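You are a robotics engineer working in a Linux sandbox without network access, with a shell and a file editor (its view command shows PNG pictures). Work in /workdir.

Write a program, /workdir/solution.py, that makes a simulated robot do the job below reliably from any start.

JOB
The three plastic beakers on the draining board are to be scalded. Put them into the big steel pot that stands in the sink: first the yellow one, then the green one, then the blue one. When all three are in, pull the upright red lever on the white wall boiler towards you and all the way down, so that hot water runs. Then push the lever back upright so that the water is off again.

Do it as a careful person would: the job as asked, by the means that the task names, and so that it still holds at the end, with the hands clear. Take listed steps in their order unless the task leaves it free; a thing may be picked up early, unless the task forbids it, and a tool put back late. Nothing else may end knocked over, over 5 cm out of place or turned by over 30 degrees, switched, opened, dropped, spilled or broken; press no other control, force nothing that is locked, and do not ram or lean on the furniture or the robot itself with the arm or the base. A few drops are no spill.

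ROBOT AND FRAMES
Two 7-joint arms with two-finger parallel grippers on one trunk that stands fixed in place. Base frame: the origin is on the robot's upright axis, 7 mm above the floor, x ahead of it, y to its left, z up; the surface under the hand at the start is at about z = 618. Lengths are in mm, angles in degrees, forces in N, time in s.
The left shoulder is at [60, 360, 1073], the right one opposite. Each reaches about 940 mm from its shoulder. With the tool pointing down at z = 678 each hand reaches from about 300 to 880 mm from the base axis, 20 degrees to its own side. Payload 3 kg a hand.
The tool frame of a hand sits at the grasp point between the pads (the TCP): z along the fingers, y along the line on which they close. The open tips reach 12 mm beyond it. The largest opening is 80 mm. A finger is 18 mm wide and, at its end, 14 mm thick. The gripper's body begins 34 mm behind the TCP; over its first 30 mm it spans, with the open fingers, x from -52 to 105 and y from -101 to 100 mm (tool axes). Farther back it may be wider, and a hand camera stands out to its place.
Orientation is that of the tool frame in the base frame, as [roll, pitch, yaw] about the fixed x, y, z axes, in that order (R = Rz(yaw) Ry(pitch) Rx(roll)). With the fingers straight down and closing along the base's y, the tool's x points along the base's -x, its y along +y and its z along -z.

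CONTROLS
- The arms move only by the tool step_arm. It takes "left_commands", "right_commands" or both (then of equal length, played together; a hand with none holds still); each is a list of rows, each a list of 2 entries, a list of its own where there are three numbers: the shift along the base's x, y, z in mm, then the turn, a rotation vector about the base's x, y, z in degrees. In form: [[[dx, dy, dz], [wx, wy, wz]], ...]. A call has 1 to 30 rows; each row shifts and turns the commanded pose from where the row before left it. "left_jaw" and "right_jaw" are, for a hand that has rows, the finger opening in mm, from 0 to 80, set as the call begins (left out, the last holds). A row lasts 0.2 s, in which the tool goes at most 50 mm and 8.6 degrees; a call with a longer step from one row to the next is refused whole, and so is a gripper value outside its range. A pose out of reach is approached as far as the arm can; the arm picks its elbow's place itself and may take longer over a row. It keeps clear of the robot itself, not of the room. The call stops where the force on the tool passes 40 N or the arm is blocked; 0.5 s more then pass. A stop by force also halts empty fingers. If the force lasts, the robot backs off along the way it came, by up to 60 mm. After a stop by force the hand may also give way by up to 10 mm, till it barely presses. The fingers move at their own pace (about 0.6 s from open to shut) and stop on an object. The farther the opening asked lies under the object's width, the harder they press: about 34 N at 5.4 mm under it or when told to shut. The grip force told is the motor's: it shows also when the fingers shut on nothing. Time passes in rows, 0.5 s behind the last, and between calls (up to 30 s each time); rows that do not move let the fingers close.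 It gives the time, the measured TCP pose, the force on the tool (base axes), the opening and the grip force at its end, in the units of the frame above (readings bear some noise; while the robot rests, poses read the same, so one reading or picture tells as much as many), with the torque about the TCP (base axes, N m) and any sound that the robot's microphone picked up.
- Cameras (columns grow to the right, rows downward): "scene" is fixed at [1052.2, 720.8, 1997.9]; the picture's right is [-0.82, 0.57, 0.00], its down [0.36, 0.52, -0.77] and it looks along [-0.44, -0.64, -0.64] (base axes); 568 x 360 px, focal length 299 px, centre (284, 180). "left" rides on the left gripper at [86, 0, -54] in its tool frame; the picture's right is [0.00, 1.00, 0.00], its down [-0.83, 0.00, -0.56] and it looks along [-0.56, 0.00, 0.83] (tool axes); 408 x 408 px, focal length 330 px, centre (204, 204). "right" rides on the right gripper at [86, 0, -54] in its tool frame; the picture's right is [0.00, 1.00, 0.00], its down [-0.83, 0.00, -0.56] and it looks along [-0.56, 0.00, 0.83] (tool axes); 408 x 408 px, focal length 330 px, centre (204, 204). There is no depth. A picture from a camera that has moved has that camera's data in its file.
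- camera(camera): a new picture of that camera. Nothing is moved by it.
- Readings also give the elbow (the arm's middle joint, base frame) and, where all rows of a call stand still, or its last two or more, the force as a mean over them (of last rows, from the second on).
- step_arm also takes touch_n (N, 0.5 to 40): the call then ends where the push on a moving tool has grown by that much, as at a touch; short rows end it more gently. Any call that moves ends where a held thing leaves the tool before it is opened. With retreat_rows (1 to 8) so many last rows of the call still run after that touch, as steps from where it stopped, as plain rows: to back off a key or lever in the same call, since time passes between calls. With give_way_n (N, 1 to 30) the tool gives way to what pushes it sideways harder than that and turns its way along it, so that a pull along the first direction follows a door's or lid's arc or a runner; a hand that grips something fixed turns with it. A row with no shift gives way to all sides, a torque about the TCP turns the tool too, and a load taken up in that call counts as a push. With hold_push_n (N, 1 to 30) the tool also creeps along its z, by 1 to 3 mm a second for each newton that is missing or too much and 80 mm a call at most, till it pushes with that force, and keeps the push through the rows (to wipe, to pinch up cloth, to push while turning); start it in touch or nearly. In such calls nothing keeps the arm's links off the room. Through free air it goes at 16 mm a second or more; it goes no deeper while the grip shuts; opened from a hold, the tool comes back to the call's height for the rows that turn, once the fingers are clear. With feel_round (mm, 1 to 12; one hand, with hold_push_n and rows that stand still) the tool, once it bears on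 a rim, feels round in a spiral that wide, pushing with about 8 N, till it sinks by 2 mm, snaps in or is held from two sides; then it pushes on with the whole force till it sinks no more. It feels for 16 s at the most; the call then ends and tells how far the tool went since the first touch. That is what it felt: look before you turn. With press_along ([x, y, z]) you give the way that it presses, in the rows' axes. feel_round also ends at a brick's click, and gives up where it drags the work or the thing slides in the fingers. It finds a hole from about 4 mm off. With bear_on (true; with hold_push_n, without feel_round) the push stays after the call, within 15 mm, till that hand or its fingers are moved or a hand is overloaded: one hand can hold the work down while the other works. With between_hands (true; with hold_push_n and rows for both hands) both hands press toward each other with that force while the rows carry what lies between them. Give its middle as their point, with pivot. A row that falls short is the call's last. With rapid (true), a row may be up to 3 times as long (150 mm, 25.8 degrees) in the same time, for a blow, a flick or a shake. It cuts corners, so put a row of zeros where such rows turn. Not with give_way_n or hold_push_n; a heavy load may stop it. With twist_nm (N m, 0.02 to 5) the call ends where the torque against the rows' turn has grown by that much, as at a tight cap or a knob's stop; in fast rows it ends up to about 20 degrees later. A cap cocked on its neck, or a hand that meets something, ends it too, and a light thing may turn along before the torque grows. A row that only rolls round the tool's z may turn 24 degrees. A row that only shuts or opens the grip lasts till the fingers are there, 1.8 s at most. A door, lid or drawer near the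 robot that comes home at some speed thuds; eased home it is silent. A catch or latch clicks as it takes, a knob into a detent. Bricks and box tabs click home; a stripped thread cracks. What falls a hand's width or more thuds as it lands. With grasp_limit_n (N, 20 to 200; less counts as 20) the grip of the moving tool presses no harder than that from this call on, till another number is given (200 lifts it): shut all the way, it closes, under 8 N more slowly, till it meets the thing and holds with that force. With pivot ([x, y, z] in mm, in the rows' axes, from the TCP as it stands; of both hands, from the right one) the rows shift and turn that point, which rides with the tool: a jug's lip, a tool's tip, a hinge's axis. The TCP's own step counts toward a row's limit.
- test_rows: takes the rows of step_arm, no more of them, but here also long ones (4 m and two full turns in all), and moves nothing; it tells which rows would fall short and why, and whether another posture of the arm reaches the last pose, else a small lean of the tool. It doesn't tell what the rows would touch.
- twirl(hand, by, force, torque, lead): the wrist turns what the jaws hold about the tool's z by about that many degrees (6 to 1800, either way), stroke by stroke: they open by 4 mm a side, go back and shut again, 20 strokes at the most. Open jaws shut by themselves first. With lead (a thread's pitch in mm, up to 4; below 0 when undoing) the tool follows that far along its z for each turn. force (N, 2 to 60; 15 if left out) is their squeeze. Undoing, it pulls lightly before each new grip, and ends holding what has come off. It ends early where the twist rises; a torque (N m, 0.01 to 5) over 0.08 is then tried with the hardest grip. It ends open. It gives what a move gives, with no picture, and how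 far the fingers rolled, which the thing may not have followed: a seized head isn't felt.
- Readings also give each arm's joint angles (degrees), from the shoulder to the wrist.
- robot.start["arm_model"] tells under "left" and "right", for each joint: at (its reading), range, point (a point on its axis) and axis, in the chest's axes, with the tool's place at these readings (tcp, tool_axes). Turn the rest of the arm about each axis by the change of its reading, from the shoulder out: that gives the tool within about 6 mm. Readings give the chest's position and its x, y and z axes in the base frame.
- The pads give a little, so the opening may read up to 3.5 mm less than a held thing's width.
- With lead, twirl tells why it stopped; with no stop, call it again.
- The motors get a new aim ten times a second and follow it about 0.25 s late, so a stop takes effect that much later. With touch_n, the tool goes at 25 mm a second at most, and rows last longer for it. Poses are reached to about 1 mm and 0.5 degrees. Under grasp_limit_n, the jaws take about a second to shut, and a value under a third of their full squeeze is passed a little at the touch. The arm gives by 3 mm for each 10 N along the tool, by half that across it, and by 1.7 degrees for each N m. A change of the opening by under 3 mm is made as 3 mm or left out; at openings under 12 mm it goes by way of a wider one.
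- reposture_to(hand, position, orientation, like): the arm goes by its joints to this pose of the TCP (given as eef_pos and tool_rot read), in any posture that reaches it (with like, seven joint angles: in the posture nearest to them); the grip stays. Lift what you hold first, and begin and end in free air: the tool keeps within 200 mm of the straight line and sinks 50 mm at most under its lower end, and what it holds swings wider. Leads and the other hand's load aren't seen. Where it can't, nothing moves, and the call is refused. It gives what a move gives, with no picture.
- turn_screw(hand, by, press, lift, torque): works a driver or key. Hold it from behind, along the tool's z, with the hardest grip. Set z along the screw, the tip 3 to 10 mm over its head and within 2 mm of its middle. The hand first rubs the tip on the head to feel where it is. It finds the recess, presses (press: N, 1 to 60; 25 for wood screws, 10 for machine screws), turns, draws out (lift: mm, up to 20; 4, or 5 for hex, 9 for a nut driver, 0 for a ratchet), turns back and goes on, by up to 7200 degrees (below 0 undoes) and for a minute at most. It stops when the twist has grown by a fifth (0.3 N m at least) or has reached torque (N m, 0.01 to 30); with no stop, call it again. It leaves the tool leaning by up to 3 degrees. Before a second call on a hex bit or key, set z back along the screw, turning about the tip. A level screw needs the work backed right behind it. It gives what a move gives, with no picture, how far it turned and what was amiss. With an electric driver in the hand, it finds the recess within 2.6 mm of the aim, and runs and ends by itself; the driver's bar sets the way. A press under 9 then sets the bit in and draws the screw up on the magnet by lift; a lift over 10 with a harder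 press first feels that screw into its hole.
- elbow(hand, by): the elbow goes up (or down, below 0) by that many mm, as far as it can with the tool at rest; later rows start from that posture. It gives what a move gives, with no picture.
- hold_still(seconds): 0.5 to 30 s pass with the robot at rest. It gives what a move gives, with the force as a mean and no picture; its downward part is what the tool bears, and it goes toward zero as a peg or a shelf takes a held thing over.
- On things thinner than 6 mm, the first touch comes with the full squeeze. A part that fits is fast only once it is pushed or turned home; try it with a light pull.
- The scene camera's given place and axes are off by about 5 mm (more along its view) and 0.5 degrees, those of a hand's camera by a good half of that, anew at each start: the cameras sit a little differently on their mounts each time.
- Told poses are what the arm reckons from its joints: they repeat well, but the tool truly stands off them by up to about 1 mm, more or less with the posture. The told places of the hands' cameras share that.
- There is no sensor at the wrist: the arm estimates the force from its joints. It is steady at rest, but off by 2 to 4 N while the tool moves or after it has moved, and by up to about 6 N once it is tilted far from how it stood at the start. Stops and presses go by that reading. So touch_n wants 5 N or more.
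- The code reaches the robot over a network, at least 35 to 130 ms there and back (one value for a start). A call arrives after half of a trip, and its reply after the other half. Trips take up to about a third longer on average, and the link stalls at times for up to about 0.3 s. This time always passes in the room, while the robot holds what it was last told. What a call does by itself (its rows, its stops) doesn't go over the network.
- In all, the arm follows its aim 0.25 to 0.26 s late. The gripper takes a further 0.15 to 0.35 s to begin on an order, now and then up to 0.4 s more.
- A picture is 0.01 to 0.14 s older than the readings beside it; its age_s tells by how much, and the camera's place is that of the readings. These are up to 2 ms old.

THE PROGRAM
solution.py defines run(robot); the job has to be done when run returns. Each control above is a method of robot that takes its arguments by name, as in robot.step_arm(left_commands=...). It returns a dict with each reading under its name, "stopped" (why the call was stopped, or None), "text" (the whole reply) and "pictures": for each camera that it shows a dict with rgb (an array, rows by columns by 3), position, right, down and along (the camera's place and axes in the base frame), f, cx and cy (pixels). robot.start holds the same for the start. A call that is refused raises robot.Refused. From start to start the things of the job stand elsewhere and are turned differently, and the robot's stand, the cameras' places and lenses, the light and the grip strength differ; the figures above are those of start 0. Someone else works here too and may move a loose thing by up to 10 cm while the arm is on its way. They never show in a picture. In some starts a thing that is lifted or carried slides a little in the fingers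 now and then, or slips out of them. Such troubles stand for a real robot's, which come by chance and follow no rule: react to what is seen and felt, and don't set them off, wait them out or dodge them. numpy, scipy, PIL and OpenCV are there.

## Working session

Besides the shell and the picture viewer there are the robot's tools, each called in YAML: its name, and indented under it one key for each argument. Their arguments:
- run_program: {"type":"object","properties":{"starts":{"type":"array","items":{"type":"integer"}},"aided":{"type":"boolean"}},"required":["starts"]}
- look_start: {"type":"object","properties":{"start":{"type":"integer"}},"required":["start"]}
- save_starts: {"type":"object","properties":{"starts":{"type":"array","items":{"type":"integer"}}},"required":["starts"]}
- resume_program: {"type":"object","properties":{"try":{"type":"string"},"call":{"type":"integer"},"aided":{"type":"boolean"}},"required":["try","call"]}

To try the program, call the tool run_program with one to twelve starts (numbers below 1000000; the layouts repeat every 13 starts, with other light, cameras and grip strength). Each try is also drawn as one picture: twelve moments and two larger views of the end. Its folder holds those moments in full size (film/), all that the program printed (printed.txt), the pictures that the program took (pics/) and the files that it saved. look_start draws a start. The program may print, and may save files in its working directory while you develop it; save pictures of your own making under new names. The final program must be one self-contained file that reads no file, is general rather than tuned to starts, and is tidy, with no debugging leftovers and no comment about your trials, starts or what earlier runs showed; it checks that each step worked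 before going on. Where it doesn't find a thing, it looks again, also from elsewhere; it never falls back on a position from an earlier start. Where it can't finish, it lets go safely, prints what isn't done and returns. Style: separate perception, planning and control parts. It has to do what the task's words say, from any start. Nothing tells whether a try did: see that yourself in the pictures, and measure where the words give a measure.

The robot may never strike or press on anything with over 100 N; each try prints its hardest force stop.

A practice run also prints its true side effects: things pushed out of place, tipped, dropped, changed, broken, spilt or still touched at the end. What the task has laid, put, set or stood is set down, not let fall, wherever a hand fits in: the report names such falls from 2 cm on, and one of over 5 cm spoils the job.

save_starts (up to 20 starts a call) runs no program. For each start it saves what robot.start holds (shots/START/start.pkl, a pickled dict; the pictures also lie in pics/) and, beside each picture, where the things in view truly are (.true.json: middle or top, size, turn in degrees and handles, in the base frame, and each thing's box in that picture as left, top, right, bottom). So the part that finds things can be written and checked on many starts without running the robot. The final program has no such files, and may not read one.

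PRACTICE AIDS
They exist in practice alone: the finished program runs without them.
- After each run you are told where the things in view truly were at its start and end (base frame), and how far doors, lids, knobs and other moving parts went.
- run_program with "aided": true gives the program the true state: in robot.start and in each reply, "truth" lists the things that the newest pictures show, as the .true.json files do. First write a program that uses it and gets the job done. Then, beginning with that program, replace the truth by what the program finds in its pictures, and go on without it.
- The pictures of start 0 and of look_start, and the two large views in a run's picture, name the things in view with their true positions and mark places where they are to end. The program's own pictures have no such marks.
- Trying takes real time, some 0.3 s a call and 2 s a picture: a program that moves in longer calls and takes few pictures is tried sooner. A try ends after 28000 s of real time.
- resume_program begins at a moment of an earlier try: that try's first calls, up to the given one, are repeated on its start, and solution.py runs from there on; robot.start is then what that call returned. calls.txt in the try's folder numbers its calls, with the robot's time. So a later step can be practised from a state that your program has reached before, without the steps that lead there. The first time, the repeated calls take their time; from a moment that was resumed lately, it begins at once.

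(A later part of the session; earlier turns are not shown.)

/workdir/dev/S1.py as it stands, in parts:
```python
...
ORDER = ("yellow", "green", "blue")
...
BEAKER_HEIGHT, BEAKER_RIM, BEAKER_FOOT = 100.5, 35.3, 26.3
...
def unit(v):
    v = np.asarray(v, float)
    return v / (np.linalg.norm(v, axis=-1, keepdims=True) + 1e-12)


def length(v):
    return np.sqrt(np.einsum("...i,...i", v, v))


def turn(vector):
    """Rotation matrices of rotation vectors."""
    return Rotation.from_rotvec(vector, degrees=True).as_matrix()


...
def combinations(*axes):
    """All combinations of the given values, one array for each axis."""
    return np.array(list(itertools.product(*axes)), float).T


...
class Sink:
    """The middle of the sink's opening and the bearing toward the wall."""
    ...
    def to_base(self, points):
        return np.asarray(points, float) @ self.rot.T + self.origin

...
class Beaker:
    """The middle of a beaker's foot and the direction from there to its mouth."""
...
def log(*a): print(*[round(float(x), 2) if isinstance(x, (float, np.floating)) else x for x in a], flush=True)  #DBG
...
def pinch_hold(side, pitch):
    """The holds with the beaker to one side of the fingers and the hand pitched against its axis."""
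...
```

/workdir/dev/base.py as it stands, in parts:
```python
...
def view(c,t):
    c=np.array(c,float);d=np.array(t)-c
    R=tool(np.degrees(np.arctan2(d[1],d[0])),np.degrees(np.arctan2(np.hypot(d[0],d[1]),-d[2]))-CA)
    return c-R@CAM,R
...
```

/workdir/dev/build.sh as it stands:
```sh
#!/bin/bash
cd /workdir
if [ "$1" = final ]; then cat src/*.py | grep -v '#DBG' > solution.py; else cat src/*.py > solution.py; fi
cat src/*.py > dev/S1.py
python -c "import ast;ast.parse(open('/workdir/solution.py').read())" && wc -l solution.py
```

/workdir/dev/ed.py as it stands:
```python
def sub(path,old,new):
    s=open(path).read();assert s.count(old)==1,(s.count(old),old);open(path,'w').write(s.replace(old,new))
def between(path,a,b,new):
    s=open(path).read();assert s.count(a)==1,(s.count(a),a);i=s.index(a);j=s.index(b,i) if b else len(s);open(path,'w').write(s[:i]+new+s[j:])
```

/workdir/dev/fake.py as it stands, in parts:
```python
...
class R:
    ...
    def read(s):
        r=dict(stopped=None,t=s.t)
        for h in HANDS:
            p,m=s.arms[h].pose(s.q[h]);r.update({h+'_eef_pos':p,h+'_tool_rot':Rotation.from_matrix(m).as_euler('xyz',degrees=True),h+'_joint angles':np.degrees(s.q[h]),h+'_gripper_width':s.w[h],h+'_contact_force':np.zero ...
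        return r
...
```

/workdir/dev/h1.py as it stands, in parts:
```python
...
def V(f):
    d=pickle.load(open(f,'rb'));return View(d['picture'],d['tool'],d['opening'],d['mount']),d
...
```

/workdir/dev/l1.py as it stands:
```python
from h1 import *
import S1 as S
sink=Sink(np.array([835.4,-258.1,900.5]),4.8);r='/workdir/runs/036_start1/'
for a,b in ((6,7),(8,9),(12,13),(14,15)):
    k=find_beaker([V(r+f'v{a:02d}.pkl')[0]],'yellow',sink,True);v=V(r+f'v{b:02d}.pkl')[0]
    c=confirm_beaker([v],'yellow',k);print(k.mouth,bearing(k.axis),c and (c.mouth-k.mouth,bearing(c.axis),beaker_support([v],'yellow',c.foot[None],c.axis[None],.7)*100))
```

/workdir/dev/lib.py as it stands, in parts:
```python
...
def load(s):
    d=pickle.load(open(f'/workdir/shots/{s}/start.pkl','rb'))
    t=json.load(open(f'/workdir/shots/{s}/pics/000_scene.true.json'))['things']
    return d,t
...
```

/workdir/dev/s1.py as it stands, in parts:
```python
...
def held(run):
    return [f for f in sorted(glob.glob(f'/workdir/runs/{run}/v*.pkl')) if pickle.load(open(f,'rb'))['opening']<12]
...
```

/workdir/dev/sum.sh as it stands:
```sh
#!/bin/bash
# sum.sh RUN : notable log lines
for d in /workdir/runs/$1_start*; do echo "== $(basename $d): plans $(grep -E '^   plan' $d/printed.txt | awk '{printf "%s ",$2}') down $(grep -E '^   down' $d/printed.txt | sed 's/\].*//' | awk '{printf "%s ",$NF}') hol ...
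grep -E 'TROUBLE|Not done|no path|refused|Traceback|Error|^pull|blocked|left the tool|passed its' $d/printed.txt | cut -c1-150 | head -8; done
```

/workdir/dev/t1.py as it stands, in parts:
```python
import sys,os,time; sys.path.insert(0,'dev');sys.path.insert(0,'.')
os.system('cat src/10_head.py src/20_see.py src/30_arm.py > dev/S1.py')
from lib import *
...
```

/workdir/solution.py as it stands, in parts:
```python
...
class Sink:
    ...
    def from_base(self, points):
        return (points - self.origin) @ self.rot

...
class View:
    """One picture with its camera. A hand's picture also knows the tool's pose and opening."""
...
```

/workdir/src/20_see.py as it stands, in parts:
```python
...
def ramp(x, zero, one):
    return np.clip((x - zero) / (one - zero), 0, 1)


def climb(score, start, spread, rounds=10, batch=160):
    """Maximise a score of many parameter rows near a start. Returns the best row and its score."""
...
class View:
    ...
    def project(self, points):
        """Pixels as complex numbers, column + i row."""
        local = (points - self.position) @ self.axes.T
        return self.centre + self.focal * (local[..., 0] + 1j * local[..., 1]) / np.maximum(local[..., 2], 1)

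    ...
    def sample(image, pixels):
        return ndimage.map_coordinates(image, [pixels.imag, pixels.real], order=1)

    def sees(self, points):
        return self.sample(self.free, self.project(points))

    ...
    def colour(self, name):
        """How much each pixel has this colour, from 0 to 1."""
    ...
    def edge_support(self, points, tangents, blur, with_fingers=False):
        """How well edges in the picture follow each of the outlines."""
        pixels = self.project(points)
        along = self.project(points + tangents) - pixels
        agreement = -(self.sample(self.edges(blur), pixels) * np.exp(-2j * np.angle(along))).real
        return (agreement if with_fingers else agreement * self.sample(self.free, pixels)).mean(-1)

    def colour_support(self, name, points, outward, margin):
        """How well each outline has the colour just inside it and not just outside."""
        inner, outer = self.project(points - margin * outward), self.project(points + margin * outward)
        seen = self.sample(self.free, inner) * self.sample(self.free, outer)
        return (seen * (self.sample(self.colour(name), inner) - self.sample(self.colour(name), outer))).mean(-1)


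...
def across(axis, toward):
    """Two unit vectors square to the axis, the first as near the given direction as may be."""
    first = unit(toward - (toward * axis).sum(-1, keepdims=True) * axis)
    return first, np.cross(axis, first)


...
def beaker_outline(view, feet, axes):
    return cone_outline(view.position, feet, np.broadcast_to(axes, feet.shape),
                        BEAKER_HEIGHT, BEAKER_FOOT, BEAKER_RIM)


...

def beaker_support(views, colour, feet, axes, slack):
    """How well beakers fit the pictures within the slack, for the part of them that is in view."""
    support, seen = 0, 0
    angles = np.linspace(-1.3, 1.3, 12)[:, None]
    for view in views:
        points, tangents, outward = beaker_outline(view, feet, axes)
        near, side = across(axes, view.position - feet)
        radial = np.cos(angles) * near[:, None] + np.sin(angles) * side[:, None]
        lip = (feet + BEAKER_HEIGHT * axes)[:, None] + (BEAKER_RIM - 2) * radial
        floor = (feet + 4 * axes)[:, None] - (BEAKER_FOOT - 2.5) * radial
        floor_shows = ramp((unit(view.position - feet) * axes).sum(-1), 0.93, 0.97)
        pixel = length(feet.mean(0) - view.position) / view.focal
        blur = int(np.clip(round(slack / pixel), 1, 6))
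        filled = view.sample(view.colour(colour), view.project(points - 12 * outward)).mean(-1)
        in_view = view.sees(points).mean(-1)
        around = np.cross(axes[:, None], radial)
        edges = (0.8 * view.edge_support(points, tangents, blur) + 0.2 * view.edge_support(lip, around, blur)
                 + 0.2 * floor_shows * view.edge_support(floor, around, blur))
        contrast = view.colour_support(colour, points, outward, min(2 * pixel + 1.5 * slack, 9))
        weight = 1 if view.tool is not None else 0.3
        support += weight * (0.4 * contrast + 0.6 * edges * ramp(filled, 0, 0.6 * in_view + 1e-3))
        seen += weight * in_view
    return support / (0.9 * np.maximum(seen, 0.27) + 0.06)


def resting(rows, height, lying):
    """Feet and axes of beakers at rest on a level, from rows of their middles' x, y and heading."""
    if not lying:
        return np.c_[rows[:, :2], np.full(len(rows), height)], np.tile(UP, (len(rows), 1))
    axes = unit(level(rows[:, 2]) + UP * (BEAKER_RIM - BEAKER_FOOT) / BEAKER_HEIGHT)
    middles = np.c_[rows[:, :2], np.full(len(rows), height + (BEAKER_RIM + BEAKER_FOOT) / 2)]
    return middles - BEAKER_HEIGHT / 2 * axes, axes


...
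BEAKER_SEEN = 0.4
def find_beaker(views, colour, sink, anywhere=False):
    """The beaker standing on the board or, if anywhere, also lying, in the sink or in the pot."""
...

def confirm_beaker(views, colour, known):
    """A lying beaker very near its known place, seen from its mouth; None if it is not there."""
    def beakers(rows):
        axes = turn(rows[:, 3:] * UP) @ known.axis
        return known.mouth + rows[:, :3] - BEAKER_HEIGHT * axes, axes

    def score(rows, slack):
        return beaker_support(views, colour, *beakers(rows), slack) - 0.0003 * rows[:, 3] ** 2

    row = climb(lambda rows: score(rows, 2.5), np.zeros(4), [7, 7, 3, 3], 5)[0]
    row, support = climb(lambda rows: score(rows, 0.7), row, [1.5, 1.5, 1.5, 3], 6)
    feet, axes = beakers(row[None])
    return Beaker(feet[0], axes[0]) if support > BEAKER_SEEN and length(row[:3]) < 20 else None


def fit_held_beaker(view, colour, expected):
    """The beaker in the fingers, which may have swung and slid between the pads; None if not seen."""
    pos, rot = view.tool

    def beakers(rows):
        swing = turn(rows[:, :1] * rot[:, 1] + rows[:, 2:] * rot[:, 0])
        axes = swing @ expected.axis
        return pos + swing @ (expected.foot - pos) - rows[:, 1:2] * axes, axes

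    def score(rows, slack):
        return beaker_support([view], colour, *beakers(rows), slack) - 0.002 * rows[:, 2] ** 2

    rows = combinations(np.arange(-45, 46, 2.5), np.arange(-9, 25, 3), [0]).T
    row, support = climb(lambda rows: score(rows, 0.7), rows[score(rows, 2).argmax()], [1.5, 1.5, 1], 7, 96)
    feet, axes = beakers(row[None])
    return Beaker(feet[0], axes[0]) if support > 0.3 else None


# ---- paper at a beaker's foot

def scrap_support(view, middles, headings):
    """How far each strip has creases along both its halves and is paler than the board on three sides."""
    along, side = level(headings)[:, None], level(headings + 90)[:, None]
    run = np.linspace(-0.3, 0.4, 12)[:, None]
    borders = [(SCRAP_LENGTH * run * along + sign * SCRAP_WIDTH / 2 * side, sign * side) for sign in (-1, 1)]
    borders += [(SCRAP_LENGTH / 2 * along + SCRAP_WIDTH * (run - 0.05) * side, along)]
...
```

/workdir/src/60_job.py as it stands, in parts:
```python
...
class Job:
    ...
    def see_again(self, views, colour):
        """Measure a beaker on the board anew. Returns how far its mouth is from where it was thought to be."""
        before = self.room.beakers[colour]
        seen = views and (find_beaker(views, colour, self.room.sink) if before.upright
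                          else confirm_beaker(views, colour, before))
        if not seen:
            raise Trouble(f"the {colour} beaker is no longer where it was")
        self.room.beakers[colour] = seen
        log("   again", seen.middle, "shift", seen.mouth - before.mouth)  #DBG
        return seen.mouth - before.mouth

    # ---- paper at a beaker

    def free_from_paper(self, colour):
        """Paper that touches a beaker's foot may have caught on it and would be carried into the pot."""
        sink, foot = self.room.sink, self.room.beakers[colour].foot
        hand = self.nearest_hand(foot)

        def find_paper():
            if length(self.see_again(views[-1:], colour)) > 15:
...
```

View /tmp/m.png

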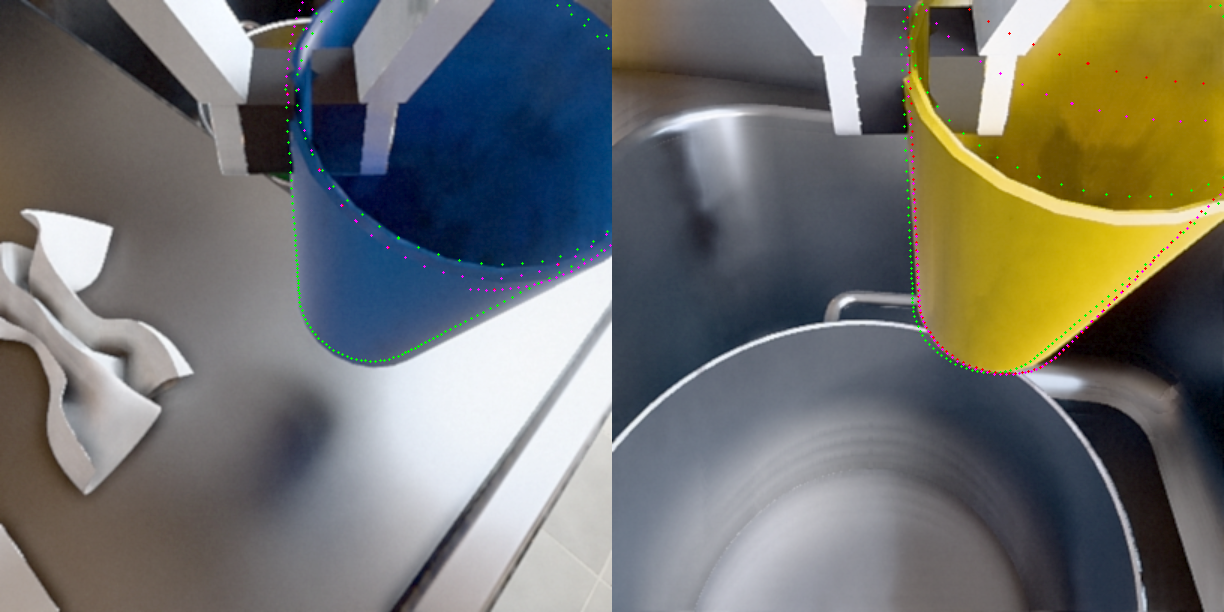

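```bash
cd /workdir && python - <<'E'
import sys;sys.path.insert(0,'dev')
from ed import *
sub('src/20_see.py','''def beaker_support(views, colour, feet, axes, slack):''','''def beaker_support(views, colour, feet, axes, slack, lip_weight=0.2):''')
sub('src/20_see.py','''+ 0.2 * view.edge_support(lip, around, blur)''','''+ lip_weight * view.edge_support(lip, around, blur)''')
between('src/20_see.py','def confirm_beaker(','# ---- paper at','''def confirm_beaker(views, colour, known):
    """A beaker near its known pose, however it leans or lies; None if it is not there."""
    sideways = np.array(across(known.axis, np.array([1.0, 2.0, 3.0])))

    def beakers(rows):
        axes = turn(rows[:, 3:] @ sideways) @ known.axis
        return known.mouth + rows[:, :3] - BEAKER_HEIGHT * axes, axes

    def score(rows, slack):
        return beaker_support(views, colour, *beakers(rows), slack) - 0.0003 * length(rows[:, 3:]) ** 2

    row = climb(lambda rows: score(rows, 2.5), np.zeros(5), [7, 7, 4, 5, 5], 6, 240)[0]
    row, support = climb(lambda rows: score(rows, 0.7), row, [1.5, 1.5, 1.5, 3, 3], 7)
    feet, axes = beakers(row[None])
    return Beaker(feet[0], axes[0]) if support > BEAKER_SEEN and length(row[:3]) < 25 else None


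def fit_held_beaker(view, colour, expected):
    """The beaker in the fingers, which may have swung and slid between the pads; None if not seen.

    A row holds the swing, the slide along the axis and round the wall, and the pads' give in lean and place.
    """
    pos, rot = view.tool

    def beakers(rows):
        swing, down, aside, lean, give = rows.T[..., None]
        turned = turn(swing * rot[:, 1] + lean * rot[:, 0])
        axes = turned @ expected.axis
        slide = aside * np.cross(axes, rot[:, 1]) - down * axes + give * rot[:, 1]
        return pos + turned @ (expected.foot - pos) + slide, axes

    def score(rows, slack):
        unlikely = length(rows / [200, 100, 40, 25, 15]) ** 2
        return beaker_support([view], colour, *beakers(rows), slack, lip_weight=0.4) - unlikely

    rows = combinations(np.arange(-45, 46, 2.5), np.arange(-9, 25, 3), np.arange(-9, 10, 3), [0], [0]).T
    starts = [part[score(part, 2).argmax()] for part in np.array_split(rows, 5)]
    row, support = max((climb(lambda rows: score(rows, 0.7), start, [1.5, 1.5, 1.5, 1, 0.7], 8, 96)
                        for start in starts), key=lambda fit: fit[1])
    feet, axes = beakers(row[None])
    log("   held fit", row, support)  #DBG
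    return Beaker(feet[0], axes[0]) if support > BEAKER_SEEN else None


''')
sub('src/60_job.py','''        seen = views and (find_beaker(views, colour, self.room.sink) if before.upright
                          else confirm_beaker(views, colour, before))
''','''        seen = views and ((before.upright and find_beaker(views, colour, self.room.sink))
                          or confirm_beaker(views, colour, before))
''')
E
dev/build.sh; cd dev; python s1.py; cat > s2.py <<'E'
from s1 import *
import time,io,contextlib
rng=np.random.default_rng(0);out=[]
fs=[f for r in sys.argv[1:] for f in held(r)]
for f in fs:
    v,d=V(f);pos,rot=d['tool']
    c=max(ORDER,key=lambda c:v.colour(c).sum());m=v.colour(c);side=1 if m[:,:204].sum()>m[:,204:].sum() else -1
    res=[]
    for pitch in (5,rng.uniform(-20,30)):
        h=pinch_hold(side,pitch);e=Beaker(pos+rot@h.foot,rot@h.axis);o=io.StringIO();t0=time.time()
        with contextlib.redirect_stdout(o):b=fit_held_beaker(v,c,e)
        res.append((b,o.getvalue().strip()[9:],time.time()-t0))
    a,b=res[0][0],res[1][0]
    print(f[14:],c,res[0][1],None if a is None or b is None else round(length(a.foot-b.foot),1),round(res[0][2],1))
E
python s2.py '038*' '037*' > /tmp/a.txt & python s2.py '03[345]*' > /tmp/b.txt; wait; cat /tmp/a.txt; awk '{print $(NF-2),$(NF-1)}' /tmp/b.txt | sort -n | head -5;  awk '{print $(NF-1)}' /tmp/b.txt | sort -n | tail -5
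```

```text
1880 solution.py
   held fit [-34.1  -2.6  -1.3  -0.7  -0.7] 0.58
   held fit [-20.2 -10.3  -1.2   0.3  -1. ] 0.6
[0.28, 0.46, 0.48] [-51.    0.1 -18.3] [-52.5  -1.6 -19.5] [-25.8   0.6   4.6]
   held fit [-21.9   6.5   3.9   1.3  -0.4] 0.82
   held fit [-1.7 -0.9  3.7  1.1 -0.7] 0.84
[0.27, 0.77, 0.77] [-32.   -2.2   7.6] [-32.1  -2.1   8.3] [-32.9   0.6   9.5]
038_start10/v06.pkl yellow [-14.1   6.5   4.1   1.4  -0.3] 0.83 0.6 0.3
038_start10/v07.pkl yellow [-10.9   7.9   3.4   1.3  -0.3] 0.95 2.0 0.3
038_start10/v11.pkl yellow [ 9.2 -1.2  1.5  0.4  0.4] 0.93 0.0 0.3
038_start10/v18.pkl green [-15.5   8.3   2.    0.1   1.5] 0.87 0.7 0.3
038_start10/v23.pkl blue [14.4  7.5  2.1 -0.7 -0.9] 0.84 0.4 0.3
038_start10/v25.pkl blue [20.7  6.3  0.1 -1.5 -0.4] 0.83 0.3 0.3
038_start11/v16.pkl blue [-2.1  1.8  0.4 -0.4 -0.2] 0.8 0.6 0.3
038_start12/v06.pkl yellow [21.8  8.9  1.2  1.  -0.3] 0.88 2.3 0.3
038_start12/v17.pkl blue [-5.1 -1.9  2.3 -0.4  0.3] 0.85 0.1 0.3
038_start12/v19.pkl blue [-6.4 -0.6  2.6 -0.2  0.2] 0.84 2.5 0.3
038_start9/v14.pkl yellow [ 5.5 -2.7  1.5 -0.4  0.4] 0.89 0.1 0.3
038_start9/v26.pkl green [18.1  7.1  0.7 -0.3 -0.6] 0.79 0.4 0.3
038_start9/v31.pkl blue [-40.2  -2.2  -1.3   0.1  -1. ] 0.58 37.8 0.3
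037_start1/v08.pkl yellow [ 3.6  3.3  0.3 -0.5  0.6] 0.79 0.2 0.3
037_start1/v18.pkl green [ 4.6  2.5  0.9  0.1 -0.7] 0.85 0.2 0.3
037_start1/v25.pkl blue [29.4  0.  -3.1  1.4 -0.5] 0.85 0.3 0.3
037_start1/v27.pkl blue [ 6.5  3.2  2.3  0.7 -0.7] 0.83 0.1 0.3
037_start5/v13.pkl yellow [-6.8 -1.1  1.8 -0.5 -0.6] 0.91 0.2 0.3
037_start5/v15.pkl yellow [ 7.  -0.   2.5 -1.9 -0.2] 0.84 0.2 0.3
037_start5/v24.pkl green [ 3.2 -5.   1.2  1.5 -0.6] 0.77 1.2 0.3
037_start5/v26.pkl green [-5.7 -1.8  1.6 -0.3 -0. ] 0.89 0.1 0.3
037_start5/v33.pkl blue [23.2  2.1  0.5 -1.   0.2] 0.89 0.1 0.3
037_start5/v35.pkl blue [7.9 1.4 0.3 0.3 0.7] 0.79 0.3 0.3
037_start6/v08.pkl yellow [13.  -5.6  1.3  1.2 -0.1] 0.9 1.2 0.3
037_start6/v23.pkl green [-42.2  12.9   0.4  -0.5   0.3] 0.86 1.4 0.3
037_start6/v26.pkl green [ 1.8 -0.9  3.4  0.8 -0.6] 0.85 0.2 0.3
037_start6/v33.pkl blue [-6.  -2.1  2.9 -0.6  0.3] 0.87 1.3 0.3
037_start6/v35.pkl blue [ 3.  -1.3  3.6 -0.6  0.1] 0.81 0.3 0.3
0.63 0.1
0.66 3.0
0.67 0.3
0.67 1.6
0.69 0.2
4.8
5.0
5.0
5.4
10.3
```

View /tmp/m.png

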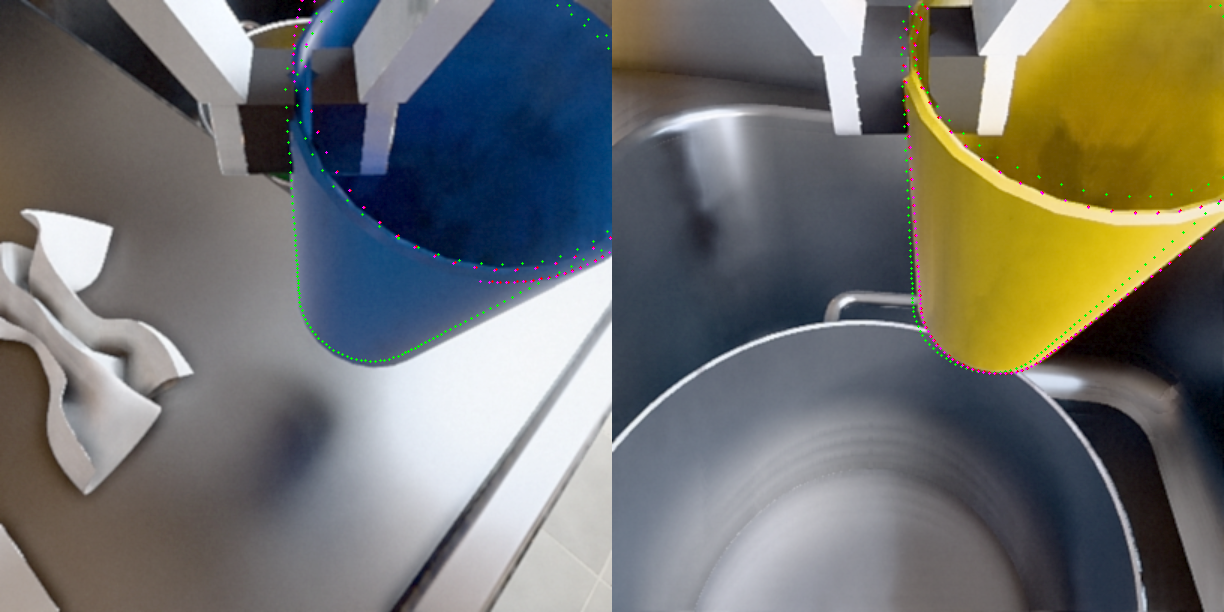

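```bash
cd /workdir && python - <<'E'
import sys;sys.path.insert(0,'dev')
from ed import *
sub('src/20_see.py','''    rows = combinations(np.arange(-45, 46, 2.5), np.arange(-9, 25, 3), np.arange(-9, 10, 3), [0], [0]).T
    starts = [part[score(part, 2).argmax()] for part in np.array_split(rows, 5)]
''','''    rows = combinations(np.arange(-44, 45, 2), np.arange(-9, 22, 3), np.arange(-6, 7, 2), [0], [0]).T
    starts = [part[score(part, 2).argmax()] for part in np.array_split(rows, 15)]
''')
E
dev/build.sh; cd dev; python s1.py; python s2.py '038*' '037*' > /tmp/a.txt & python s2.py '03[345]*' > /tmp/b.txt; wait; grep start9 /tmp/a.txt; cat /tmp/[ab].txt | awk '{print $(NF-2),$(NF-1)}'  | sort -n | head -5;  cat /tmp/[ab].txt | awk '{print $(NF-1),$0}' | sort -n | tail -8
```

```text
1880 solution.py
   held fit [-34.7  -2.3  -1.2  -0.7  -0.7] 0.58
   held fit [-20.4 -10.4  -1.3   0.5  -1. ] 0.6
[0.28, 0.48, 0.48] [-51.9   0.1 -18.5] [-52.7  -1.9 -19.8] [-25.8   0.6   4.6]
   held fit [-21.8   6.7   3.8   1.3  -0.5] 0.83
   held fit [-1.8 -1.   3.7  1.2 -0.7] 0.84
[0.27, 0.77, 0.77] [-32.   -2.1   7.9] [-32.2  -2.2   8.2] [-32.9   0.6   9.5]
038_start9/v14.pkl yellow [ 5.6 -2.6  1.2 -0.4  0.3] 0.89 0.1 0.5
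038_start9/v26.pkl green [17.4  6.6  1.8 -0.7 -1.2] 0.83 0.9 0.6
038_start9/v31.pkl blue [-40.3  -2.3  -1.4   0.5  -1. ] 0.58 38.5 0.5
0.58 38.5
0.64 1.0
0.66 0.3
0.67 0.5
0.68 0.1
1.5 033_start103/v20.pkl blue [ 3.  -1.6  0.9  1.1  0.4] 0.74 1.5 0.6
1.8 034_start104/v18.pkl blue [-4.9  1.8 -0.6  0.6  0.2] 0.78 1.8 0.6
1.9 033_start103/v13.pkl green [ 3.   1.2 -0.6 -0.6 -0. ] 0.82 1.9 0.5
3.1 033_start82/v20.pkl blue [-10.6  -0.6   3.6   0.1   0.7] 0.88 3.1 0.6
4.9 035_start106/v06.pkl yellow [-17.4   3.9   1.   -1.8  -0.1] 0.83 4.9 0.5
5.0 033_start82/v15.pkl green [-14.7  -0.    3.3  -1.1   0. ] 0.69 5.0 0.6
5.4 037_start6/v08.pkl yellow [10.8 -0.9  1.7  0.7 -0.1] 0.84 5.4 0.5
38.5 038_start9/v31.pkl blue [-40.3  -2.3  -1.4   0.5  -1. ] 0.58 38.5 0.5
```

```bash
cd /workdir && python - <<'E'
import sys;sys.path.insert(0,'dev')
from ed import *
between('src/20_see.py','def beaker_support(','def resting(','''def beaker_support(views, colour, feet, axes, slack, lip_weight=0.2):
    """How well beakers fit the pictures within the slack, for the part of them that is in view.

    The evidence is the silhouette, the near lip and, looking into the mouth, the far edge of the floor.
    """
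    support, seen = 0, 0
    angles = np.linspace(-1.3, 1.3, 12)[:, None]
    for view in views:
        points, tangents, outward = beaker_outline(view, feet, axes)
        near, side = across(axes, view.position - feet)
        radial = np.cos(angles) * near[:, None] + np.sin(angles) * side[:, None]
        around = np.cross(axes[:, None], radial)
        lip = (feet + BEAKER_HEIGHT * axes)[:, None] + (BEAKER_RIM - 2) * radial
        floor = (feet + 4 * axes)[:, None] - (BEAKER_FOOT - 2.5) * radial
        looks_in = ramp((unit(view.position - feet) * axes).sum(-1), 0.93, 0.97)
        pixel = length(feet.mean(0) - view.position) / view.focal
        blur = int(np.clip(round(slack / pixel), 1, 6))
        filled = view.sample(view.colour(colour), view.project(points - 12 * outward)).mean(-1)
        in_view = view.sees(points).mean(-1)
        edges = (0.8 * view.edge_support(points, tangents, blur)
                 + (lip_weight * (1 - looks_in) + 0.15 * looks_in) * view.edge_support(lip, around, blur)
                 + 0.2 * looks_in * view.edge_support(floor, around, blur))
        contrast = view.colour_support(colour, points, outward, min(2 * pixel + 1.5 * slack, 9))
        weight = 1 if view.tool is not None else 0.3
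        support += weight * (0.4 * contrast + 0.6 * edges * ramp(filled, 0, 0.6 * in_view + 1e-3))
        seen += weight * in_view
    return support / (0.9 * np.maximum(seen, 0.27) + 0.06)


''')
E
dev/build.sh; cd dev; python s1.py; python s2.py '038*' '037*' > /tmp/a.txt & python s2.py '03[345]*' > /tmp/b.txt; wait; grep -E 'start9|6/v23' /tmp/a.txt; cat /tmp/[ab].txt | awk '{print $(NF-2),$(NF-1)}'  | sort -n | head -5;  cat /tmp/[ab].txt | awk '{print $(NF-1),$0}' | sort -n | tail -5; python l1.py; cat > l2.py <<'E'
from s1 import *
r='/workdir/runs/038_start9/';t=open(r+'printed.txt').read()
m=re.search(r'^survey.*origin=array\(\[(.*?)\]\), heading=(\S+)\)',t,re.M);sink=Sink(np.array(m[1].split(','),float),float(m[2]))
k=find_beaker([V(r+'v33.pkl')[0]],'blue',sink,True);ims=[]
for i,kk in ((32,Beaker(sink.to_base([-235,331,0]))),(32,k),(34,k)):
    v=V(r+f'v{i}.pkl')[0];c=confirm_beaker([v],'blue',kk);print(find_beaker([v],'blue',sink),c and (c.middle,c.axis*57,c.mouth-kk.mouth,100*beaker_support([v],'blue',c.foot[None],c.axis[None],.7)))
E
python l2.py
```

```text
1884 solution.py
   held fit [-14.1   6.6   1.5   0.4  -0.4] 0.57
   held fit [ 0.9 -1.4  1.6  0.4 -0.4] 0.57
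[0.28, 0.5, 0.5] [-22.5  -0.5   3.9] [-22.4  -0.6   3.8] [-25.8   0.6   4.6]
   held fit [-21.8   6.7   3.8   1.3  -0.5] 0.83
   held fit [-1.8 -1.   3.7  1.2 -0.7] 0.84
[0.27, 0.77, 0.77] [-32.   -2.1   7.9] [-32.2  -2.2   8.2] [-32.9   0.6   9.5]
038_start9/v14.pkl yellow [ 5.6 -2.6  1.2 -0.4  0.3] 0.89 0.1 0.6
038_start9/v26.pkl green [17.4  6.6  1.8 -0.7 -1.2] 0.83 0.9 0.6
038_start9/v31.pkl blue [-19.1   6.6   1.5   0.4  -0.4] 0.56 0.1 0.5
037_start6/v23.pkl green [-41.9  12.4   0.3  -0.9   0.3] 0.72 2.3 0.6
0.56 0.1
0.64 1.0
0.66 0.3
0.67 0.5
0.68 0.1
2.3 037_start6/v23.pkl green [-41.9  12.4   0.3  -0.9   0.3] 0.72 2.3 0.6
3.1 033_start82/v20.pkl blue [-10.6  -0.6   3.6   0.1   0.7] 0.88 3.1 0.6
4.9 035_start106/v06.pkl yellow [-17.4   3.9   1.   -1.8  -0.1] 0.83 4.9 0.5
5.0 033_start82/v15.pkl green [-14.7  -0.    3.3  -1.1   0. ] 0.69 5.0 0.6
5.4 037_start6/v08.pkl yellow [10.8 -0.9  1.7  0.7 -0.1] 0.84 5.4 0.6
[709.4  68.  935.8] 39.7214984803221 (array([ 0.1, -0.8, -4.2]), 39.42592987979725, array([81.2]))
[709.6  70.1 935.8] 40.48894001684374 (array([-0.5, -2.9, -4.4]), 38.962853519711416, array([83.8]))
[736.8 112.5 935.8] 59.66371122106153 (array([ 0.7, -2.5, -4.6]), 59.47365124328124, array([81.6]))
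[743.9 114.7 935.8] 63.414007006454824 (array([-0. , -4.1, -4.7]), 62.12391414849643, array([81.3]))
None (array([571.1, -65. , 947.1]), array([15.4,  0.5, 54.9]), array([-9.6, -7.2,  2.8]), array([95.9]))
None (array([571.2, -65.6, 947. ]), array([15.2,  1.4, 54.9]), array([ 4. , -1.1,  2.7]), array([95.7]))
None (array([575.2, -65.2, 948.8]), array([13.2,  1.3, 55.4]), array([ 6.1, -0.7,  5. ]), array([65.8]))
```

```bash
cd /workdir/dev && cp ../runs/035_start114/solution.py S0.py && cat > r1.py <<'E'
from h1 import *
import S0,S1
def V0(f):
    d=pickle.load(open(f,'rb'));return S0.View(d['picture'],d['tool'],d['opening'],d['mount'])
n=0;D=[]
for r in sorted(glob.glob('/workdir/runs/'+sys.argv[1])):
    t=open(r+'/printed.txt').read()
    m=re.search(r'^survey.*origin=array\(\[(.*?)\]\), heading=(\S+)\)',t,re.M);sink=Sink(np.array(m[1].split(','),float),float(m[2]))
    for f in sorted(glob.glob(r+'/v*.pkl'))[2:-4]:
        v,d=V(f);v0=V0(f)
        if d['opening']<70: continue
        for c in ORDER:
            a,b=S0.find_beaker([v0],c,sink,True),S1.find_beaker([v],c,sink,True);n+=1
            if (a is None)!=(b is None) or (a and length(a.middle-b.middle)>3): print(f[14:],c,a and (sink.from_base(a.middle),a.upright),b and (sink.from_base(b.middle),b.upright),flush=True)
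print(n)
E
(timeout 560 python r1.py '035*' > /tmp/a.txt & timeout 560 python r1.py '033*' > /tmp/b.txt; wait); cat /tmp/[ab].txt
```

```text
384
033_start102/v05.pkl blue None (array([-150.2,  755.5,   30.8]), False)
291
```

```bash
cd /workdir/dev; python mk_fault.py 9:yswing-25,gswing25,bswing-15,bswing-15 10:yswing-20,g0,b30 14:y0,g0,b0 15:y5,gswing-20,b50 16:y0,g5,b70 24:y0,g0,b5
```

```text
(no output)
```

run_program:
  starts: [9,10,14,15,16,24]

```text
start 9: the program ran to its end; ended at 389 s after 185 calls; force stops 0; side effects: none; picture: runs/039_start9/film.png
truly, at the start (base frame, mm): beaker middle [611.0, -118.0, 943.0], turned -3.0 degrees; stock pot top [798.0, -333.0, 633.0], turned -3.0 degrees; beaker middle [598.0, 8.0, 944.0], turned -4.0 degrees; beaker middle [673.0, 438.0, 943.0], turned 79.0 degrees; boiler tap middle [783.0, -251.0, 1485.0], turned to 0.0 degrees (shut 0.0, open 60.0); pot sink mixer spout middle [973.0, -289.0, 1268.0], turned to -18.0 degrees (shut -80.0, open 80.0); wiper paper roll middle [879.0, 322.0, 996.0], turned -3.0 degrees; torn paper towel middle [663.0, 219.0, 900.0], its own corners [[548.0, 69.0, 901.0], [757.0, 54.0, 895.0], [776.0, 367.0, 922.0], [568.0, 384.0, 896.0]], 100% lying open
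truly, at the end (base frame, mm): beaker middle [760.0, -290.0, 681.0], turned -54.0 degrees; beaker middle [868.0, -307.0, 682.0], turned 55.0 degrees; beaker middle [792.0, -368.0, 684.0], turned 12.0 degrees; boiler tap middle [783.0, -251.0, 1485.0], turned to 0.0 degrees (shut 0.0, open 60.0)
truly, parts that move: boiler tap turns from 0 (shut) to 60 (open) degrees: 0 at the start, 0 to 60 on the way, 0 at the end; pot sink mixer spout turns from -80 (shut) to 80 (open) degrees: -18 at the start, -18 to -18 on the way, -18 at the end; pot sink hot tap turns from 0 (shut) to 120 (open) degrees: 0 at the start, 0 to 0 on the way, 0 at the end; pot sink cold tap turns from 0 (shut) to 120 (open) degrees: 0 at the start, 0 to 0 on the way, 0 at the end; carton flap turns from 0 (shut) to 170 (open) degrees: 4 at the start, 4 to 28 on the way, 4 at the end; carton flap turns from 0 (shut) to 170 (open) degrees: 4 at the start, 4 to 4 on the way, 4 at the end; carton flap turns from 0 (shut) to 170 (open) degrees: 12 at the start, 12 to 12 on the way, 12 at the end; boiler stop valve turns from 0 (shut) to 90 (open) degrees: 90 at the start, 90 to 90 on the way, 90 at the end

start 10: the program ran to its end; ended at 431 s after 274 calls; force stops 0; side effects: none; picture: runs/039_start10/film.png
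truly, at the start (base frame, mm): beaker middle [639.0, -151.0, 938.0], turned 5.0 degrees; stock pot top [855.0, -338.0, 628.0], turned 5.0 degrees; beaker middle [609.0, -28.0, 938.0], turned 4.0 degrees; beaker middle [673.0, 417.0, 938.0], turned -5.0 degrees; boiler tap middle [829.0, -260.0, 1480.0], turned to 0.0 degrees (shut 0.0, open 60.0); wiper paper roll middle [845.0, 322.0, 991.0], turned 5.0 degrees
truly, at the end (base frame, mm): beaker middle [873.0, -371.0, 679.0], turned 128.0 degrees; stock pot top [855.0, -338.0, 628.0], turned 5.0 degrees; beaker middle [724.0, -239.0, 668.0], turned -112.0 degrees; beaker middle [673.0, 417.0, 938.0], turned -5.0 degrees; boiler tap middle [829.0, -260.0, 1480.0], turned to 0.0 degrees (shut 0.0, open 60.0)
truly, parts that move: boiler tap turns from 0 (shut) to 60 (open) degrees: 0 at the start, 0 to 0 on the way, 0 at the end; carton flap turns from 0 (shut) to 170 (open) degrees: 12 at the start, 12 to 12 on the way, 12 at the end; carton flap turns from 0 (shut) to 170 (open) degrees: 12 at the start, 12 to 12 on the way, 12 at the end; carton flap turns from 0 (shut) to 170 (open) degrees: 16 at the start, 16 to 16 on the way, 16 at the end; carton flap turns from 0 (shut) to 170 (open) degrees: 6 at the start, 6 to 6 on the way, 6 at the end; carton flap turns from 0 (shut) to 170 (open) degrees: 10 at the start, 10 to 10 on the way, 10 at the end

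start 14: the program ran to its end; ended at 406 s after 227 calls; force stops 0; side effects: none; picture: runs/039_start14/film.png
truly, at the start (base frame, mm): beaker middle [484.0, -350.0, 954.0], turned -41.0 degrees; beaker middle [551.0, -242.0, 954.0], turned -41.0 degrees; beaker middle [899.0, 27.0, 954.0], turned 136.0 degrees; boiler tap middle [538.0, -561.0, 1496.0], turned to 0.0 degrees (shut 0.0, open 60.0); pot sink mixer spout middle [665.0, -707.0, 1278.0], turned to -18.0 degrees (shut -80.0, open 80.0); pot sink hot tap middle [725.0, -687.0, 1145.0], turned to 0.0 degrees (shut 0.0, open 120.0); paper scrap middle [620.0, -300.0, 916.0], its own corners [[659.0, -361.0, 919.0], [683.0, -322.0, 923.0], [578.0, -250.0, 915.0], [577.0, -286.0, 904.0]], 48% lying open; carton flap middle [877.0, -593.0, 1092.0], turned to 4.0 degrees (shut 0.0, open 170.0); carton flap middle [918.0, -545.0, 1096.0], turned to 12.0 degrees (shut 0.0, open 170.0)
truly, at the end (base frame, mm): beaker middle [563.0, -653.0, 693.0], turned -70.0 degrees; stock pot top [500.0, -634.0, 643.0], turned -41.0 degrees; beaker middle [309.0, 147.0, 40.0], turned -117.0 degrees; beaker middle [899.0, 27.0, 954.0], turned 136.0 degrees; boiler tap middle [538.0, -561.0, 1496.0], turned to 0.0 degrees (shut 0.0, open 60.0); pot sink mixer spout middle [665.0, -707.0, 1278.0], turned to -18.0 degrees (shut -80.0, open 80.0); pot sink hot tap middle [725.0, -687.0, 1145.0], turned to 0.0 degrees (shut 0.0, open 120.0); pot sink cold tap middle [620.0, -807.0, 1145.0], turned to 0.0 degrees (shut 0.0, open 120.0)
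truly, parts that move: boiler tap turns from 0 (shut) to 60 (open) degrees: 0 at the start, 0 to 0 on the way, 0 at the end; pot sink mixer spout turns from -80 (shut) to 80 (open) degrees: -18 at the start, -18 to -18 on the way, -18 at the end; pot sink hot tap turns from 0 (shut) to 120 (open) degrees: 0 at the start, 0 to 0 on the way, 0 at the end; carton flap turns from 0 (shut) to 170 (open) degrees: 4 at the start, 4 to 4 on the way, 4 at the end; carton flap turns from 0 (shut) to 170 (open) degrees: 12 at the start, 12 to 12 on the way, 12 at the end; pot sink cold tap turns from 0 (shut) to 120 (open) degrees: 0 at the start, 0 to 0 on the way, 0 at the end; carton flap turns from 0 (shut) to 170 (open) degrees: 4 at the start, 4 to 4 on the way, 4 at the end; carton flap turns from 0 (shut) to 170 (open) degrees: 16 at the start, 16 to 16 on the way, 16 at the end

start 15: the program ran to its end; ended at 359 s after 180 calls; force stops 0; side effects: none; picture: runs/039_start15/film.png
truly, at the start (base frame, mm): beaker middle [434.0, -577.0, 947.0], turned -39.0 degrees; stock pot top [462.0, -860.0, 636.0], turned -39.0 degrees; beaker middle [496.0, -467.0, 947.0], turned -39.0 degrees; beaker middle [755.0, -134.0, 947.0], turned 138.0 degrees; boiler tap middle [497.0, -785.0, 1489.0], turned to 0.0 degrees (shut 0.0, open 60.0); torn paper towel middle [672.0, -332.0, 904.0], its own corners [[491.0, -388.0, 905.0], [653.0, -521.0, 898.0], [849.0, -277.0, 925.0], [690.0, -143.0, 899.0]], 100% lying open; paper scrap middle [568.0, -522.0, 909.0], its own corners [[609.0, -581.0, 912.0], [631.0, -541.0, 916.0], [524.0, -474.0, 908.0], [525.0, -509.0, 897.0]], 48% lying open; microwave door middle [546.0, 621.0, 1645.0], turned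 to 0.0 degrees (shut 0.0, open 95.0)
truly, at the end (base frame, mm): beaker middle [412.0, -822.0, 686.0], turned -26.0 degrees; stock pot top [462.0, -860.0, 636.0], turned -39.0 degrees; beaker middle [496.0, -828.0, 685.0], turned -96.0 degrees; beaker middle [440.0, -901.0, 688.0], turned 55.0 degrees; boiler tap middle [497.0, -785.0, 1489.0], turned to 0.0 degrees (shut 0.0, open 60.0); microwave door middle [546.0, 621.0, 1645.0], turned to 0.0 degrees (shut 0.0, open 95.0); paper scrap middle [573.0, -534.0, 907.0], its own corners [[574.0, -597.0, 908.0], [629.0, -566.0, 901.0], [538.0, -478.0, 912.0], [539.0, -500.0, 897.0]], 38% lying open
truly, parts that move: boiler tap turns from 0 (shut) to 60 (open) degrees: 0 at the start, 0 to 60 on the way, 0 at the end; microwave door turns from 0 (shut) to 95 (open) degrees: 0 at the start, 0 to 0 on the way, 0 at the end; pot sink hot tap turns from 0 (shut) to 120 (open) degrees: 0 at the start, 0 to 0 on the way, 0 at the end; pot sink mixer spout turns from -80 (shut) to 80 (open) degrees: -18 at the start, -18 to -18 on the way, -18 at the end; pot sink cold tap turns from 0 (shut) to 120 (open) degrees: 0 at the start, 0 to 0 on the way, 0 at the end; boiler power key slides from 0 (shut) to 2 (open) mm: -0 at the start, -0 to -0 on the way, -0 at the end; boiler stop valve turns from 0 (shut) to 90 (open) degrees: 90 at the start, 90 to 90 on the way, 90 at the end

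start 16: the program ran to its end; ended at 135 s after 62 calls; force stops 0; side effects: juice beaker was dropped, not set down; beaker was let fall 7 cm into its place; picture: runs/039_start16/film.png
truly, at the start (base frame, mm): beaker middle [646.0, -219.0, 946.0], turned -4.0 degrees; stock pot top [830.0, -437.0, 635.0], turned -4.0 degrees; beaker middle [635.0, -93.0, 946.0], turned -4.0 degrees; beaker middle [739.0, 344.0, 946.0], turned 20.0 degrees; boiler tap middle [816.0, -355.0, 1487.0], turned to 0.0 degrees (shut 0.0, open 60.0); boiler power key middle [892.0, -424.0, 1458.0], slid to -0.0 (shut 0.0, open 2.0); pot sink mixer spout middle [1005.0, -396.0, 1270.0], turned to -18.0 degrees (shut -80.0, open 80.0)
truly, at the end (base frame, mm): beaker middle [739.0, 344.0, 946.0], turned 20.0 degrees; boiler tap middle [816.0, -355.0, 1487.0], turned to 0.0 degrees (shut 0.0, open 60.0); microwave start key middle [315.0, 802.0, 1584.0], slid to -0.0 (shut 0.0, open 2.0)
truly, parts that move: boiler tap turns from 0 (shut) to 60 (open) degrees: 0 at the start, 0 to 0 on the way, 0 at the end; boiler power key slides from 0 (shut) to 2 (open) mm: -0 at the start, -0 to -0 on the way, -0 at the end; pot sink mixer spout turns from -80 (shut) to 80 (open) degrees: -18 at the start, -18 to -18 on the way, -18 at the end; microwave start key slides from 0 (shut) to 2 (open) mm: -0 at the start, -0 to -0 on the way, -0 at the end; pot sink hot tap turns from 0 (shut) to 120 (open) degrees: 0 at the start, 0 to 0 on the way, 0 at the end; pot sink cold tap turns from 0 (shut) to 120 (open) degrees: 0 at the start, 0 to 0 on the way, 0 at the end; carton flap turns from 0 (shut) to 170 (open) degrees: 4 at the start, 4 to 4 on the way,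 4 at the end; carton flap turns from 0 (shut) to 170 (open) degrees: 4 at the start, 4 to 4 on the way, 4 at the end

start 24: the program ran to its end; ended at 128 s after 61 calls; force stops 0; side effects: juice beaker was dropped, not set down; beaker was let fall 5 cm into its place; picture: runs/039_start24/film.png
truly, at the start (base frame, mm): beaker middle [594.0, -258.0, 936.0], turned -5.0 degrees; stock pot top [775.0, -479.0, 625.0], turned -5.0 degrees; beaker middle [586.0, -132.0, 936.0], turned -5.0 degrees; beaker middle [709.0, 301.0, 936.0], turned 15.0 degrees; boiler tap middle [762.0, -397.0, 1478.0], turned to 0.0 degrees (shut 0.0, open 60.0); pot sink mixer spout middle [951.0, -441.0, 1261.0], turned to -18.0 degrees (shut -80.0, open 80.0)
truly, at the end (base frame, mm): beaker middle [555.0, -206.0, 923.0], turned 12.0 degrees; stock pot top [775.0, -479.0, 625.0], turned -5.0 degrees; beaker middle [586.0, -128.0, 936.0], turned -8.0 degrees; beaker middle [709.0, 301.0, 936.0], turned 15.0 degrees; boiler tap middle [762.0, -397.0, 1478.0], turned to 0.0 degrees (shut 0.0, open 60.0)
truly, parts that move: boiler tap turns from 0 (shut) to 60 (open) degrees: 0 at the start, 0 to 0 on the way, 0 at the end; pot sink mixer spout turns from -80 (shut) to 80 (open) degrees: -18 at the start, -18 to -18 on the way, -18 at the end; pot sink hot tap turns from 0 (shut) to 120 (open) degrees: 0 at the start, 0 to 0 on the way, 0 at the end; pot sink cold tap turns from 0 (shut) to 120 (open) degrees: 0 at the start, 0 to 0 on the way, 0 at the end; carton flap turns from 0 (shut) to 170 (open) degrees: 4 at the start, 4 to 4 on the way, 4 at the end; boiler stop valve turns from 0 (shut) to 90 (open) degrees: 90 at the start,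 90 to 90 on the way, 90 at the end; carton flap turns from 0 (shut) to 170 (open) degrees: 4 at the start, 4 to 4 on the way, 4 at the end; carton flap turns from 0 (shut) to 170 (open) degrees: 12 at the start, 12 to 12 on the way, 12 at the end
```

```bash
cd /workdir && for s in 9 10 14 15 16 24; do echo == $s; grep -E 'INJECT [ygb]|TROUBLE|False$|Not|passed its|blocked' runs/039_start$s/printed.txt | grep -v 'stopped on its' | cut -c1-150; done; dev/sum.sh 039 | grep == | cut -c1-170
```

```text
== 9
INJECT yswing-25
INJECT gswing25
INJECT bswing-15
INJECT bswing-15
== 10
INJECT yswing-20
   stop: stopped in row 2 (right hand): the arm was blocked (forearm on somethi [ 865.8 -339.6  729.6] [-0.7 -1.  -1.9] 15.1
TROUBLE the green beaker is not to be seen
TROUBLE the green beaker is not to be seen
TROUBLE the green beaker is not to be seen
TROUBLE the green beaker is not to be seen
TROUBLE the green beaker is not to be seen
Not done, as the green beaker is not to be seen: putting the green beaker into the pot; putting the blue beaker into the pot; checking the pot; turnin
== 14
found yellow [ 551.9 -397.7  934.6] False
TROUBLE the green beaker is not to be seen
TROUBLE the green beaker is not to be seen
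TROUBLE the green beaker is not to be seen
TROUBLE the green beaker is not to be seen
TROUBLE the green beaker is not to be seen
Not done, as the green beaker is not to be seen: putting the green beaker into the pot; putting the blue beaker into the pot; checking the pot; turnin
== 15
INJECT gswing-20
== 16
found yellow [ 617.5 -173.8  927.9] False
TROUBLE the yellow beaker is out of reach
found yellow [ 617.3 -173.8  927.9] False
TROUBLE the yellow beaker is out of reach
found yellow [ 617.2 -173.4  927.9] False
TROUBLE the yellow beaker is out of reach
found yellow [ 617.5 -173.5  927.9] False
TROUBLE the yellow beaker is out of reach
found yellow [ 617.3 -173.7  927.9] False
TROUBLE the yellow beaker is out of reach
Not done, as the yellow beaker is out of reach: putting the yellow beaker into the pot; putting the green beaker into the pot; putting the blue beaker
== 24
found yellow [ 559.8 -207.   916.8] False
TROUBLE the yellow beaker is out of reach
found yellow [ 559.8 -207.3  916.8] False
TROUBLE the yellow beaker is out of reach
found yellow [ 559.8 -207.2  916.8] False
TROUBLE the yellow beaker is out of reach
found yellow [ 559.9 -207.   916.8] False
TROUBLE the yellow beaker is out of reach
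found yellow [ 559.9 -207.2  916.8] False
TROUBLE the yellow beaker is out of reach
Not done, as the yellow beaker is out of reach: putting the yellow beaker into the pot; putting the green beaker into the pot; putting the blue beaker
== 039_start10: plans 2.5  down 3.  hold -1.4  paper 0.32 0.74 0.72  shifts 
== 039_start14: plans 0.5  down 4.9 1.7  hold -15.3 -1.9  paper 0.35 0.71 0.68  shifts 11 
== 039_start15: plans 0.4 0.4 0.1  down -1.2 -0.9 1.6  hold -0.1 5. -0.7  paper 0.09 0.84 0.83 0.27  shifts 
== 039_start16: plans  down  hold  paper 0.42  shifts 
== 039_start24: plans  down  hold  paper 0.07  shifts 
== 039_start9: plans 1.0 0.3 0.2  down 0.2 0.5 1.2 1.4  hold 6.9 -8.1 3.8 6.3  paper 0.08 0.86 0.81 0.14  shifts 
```

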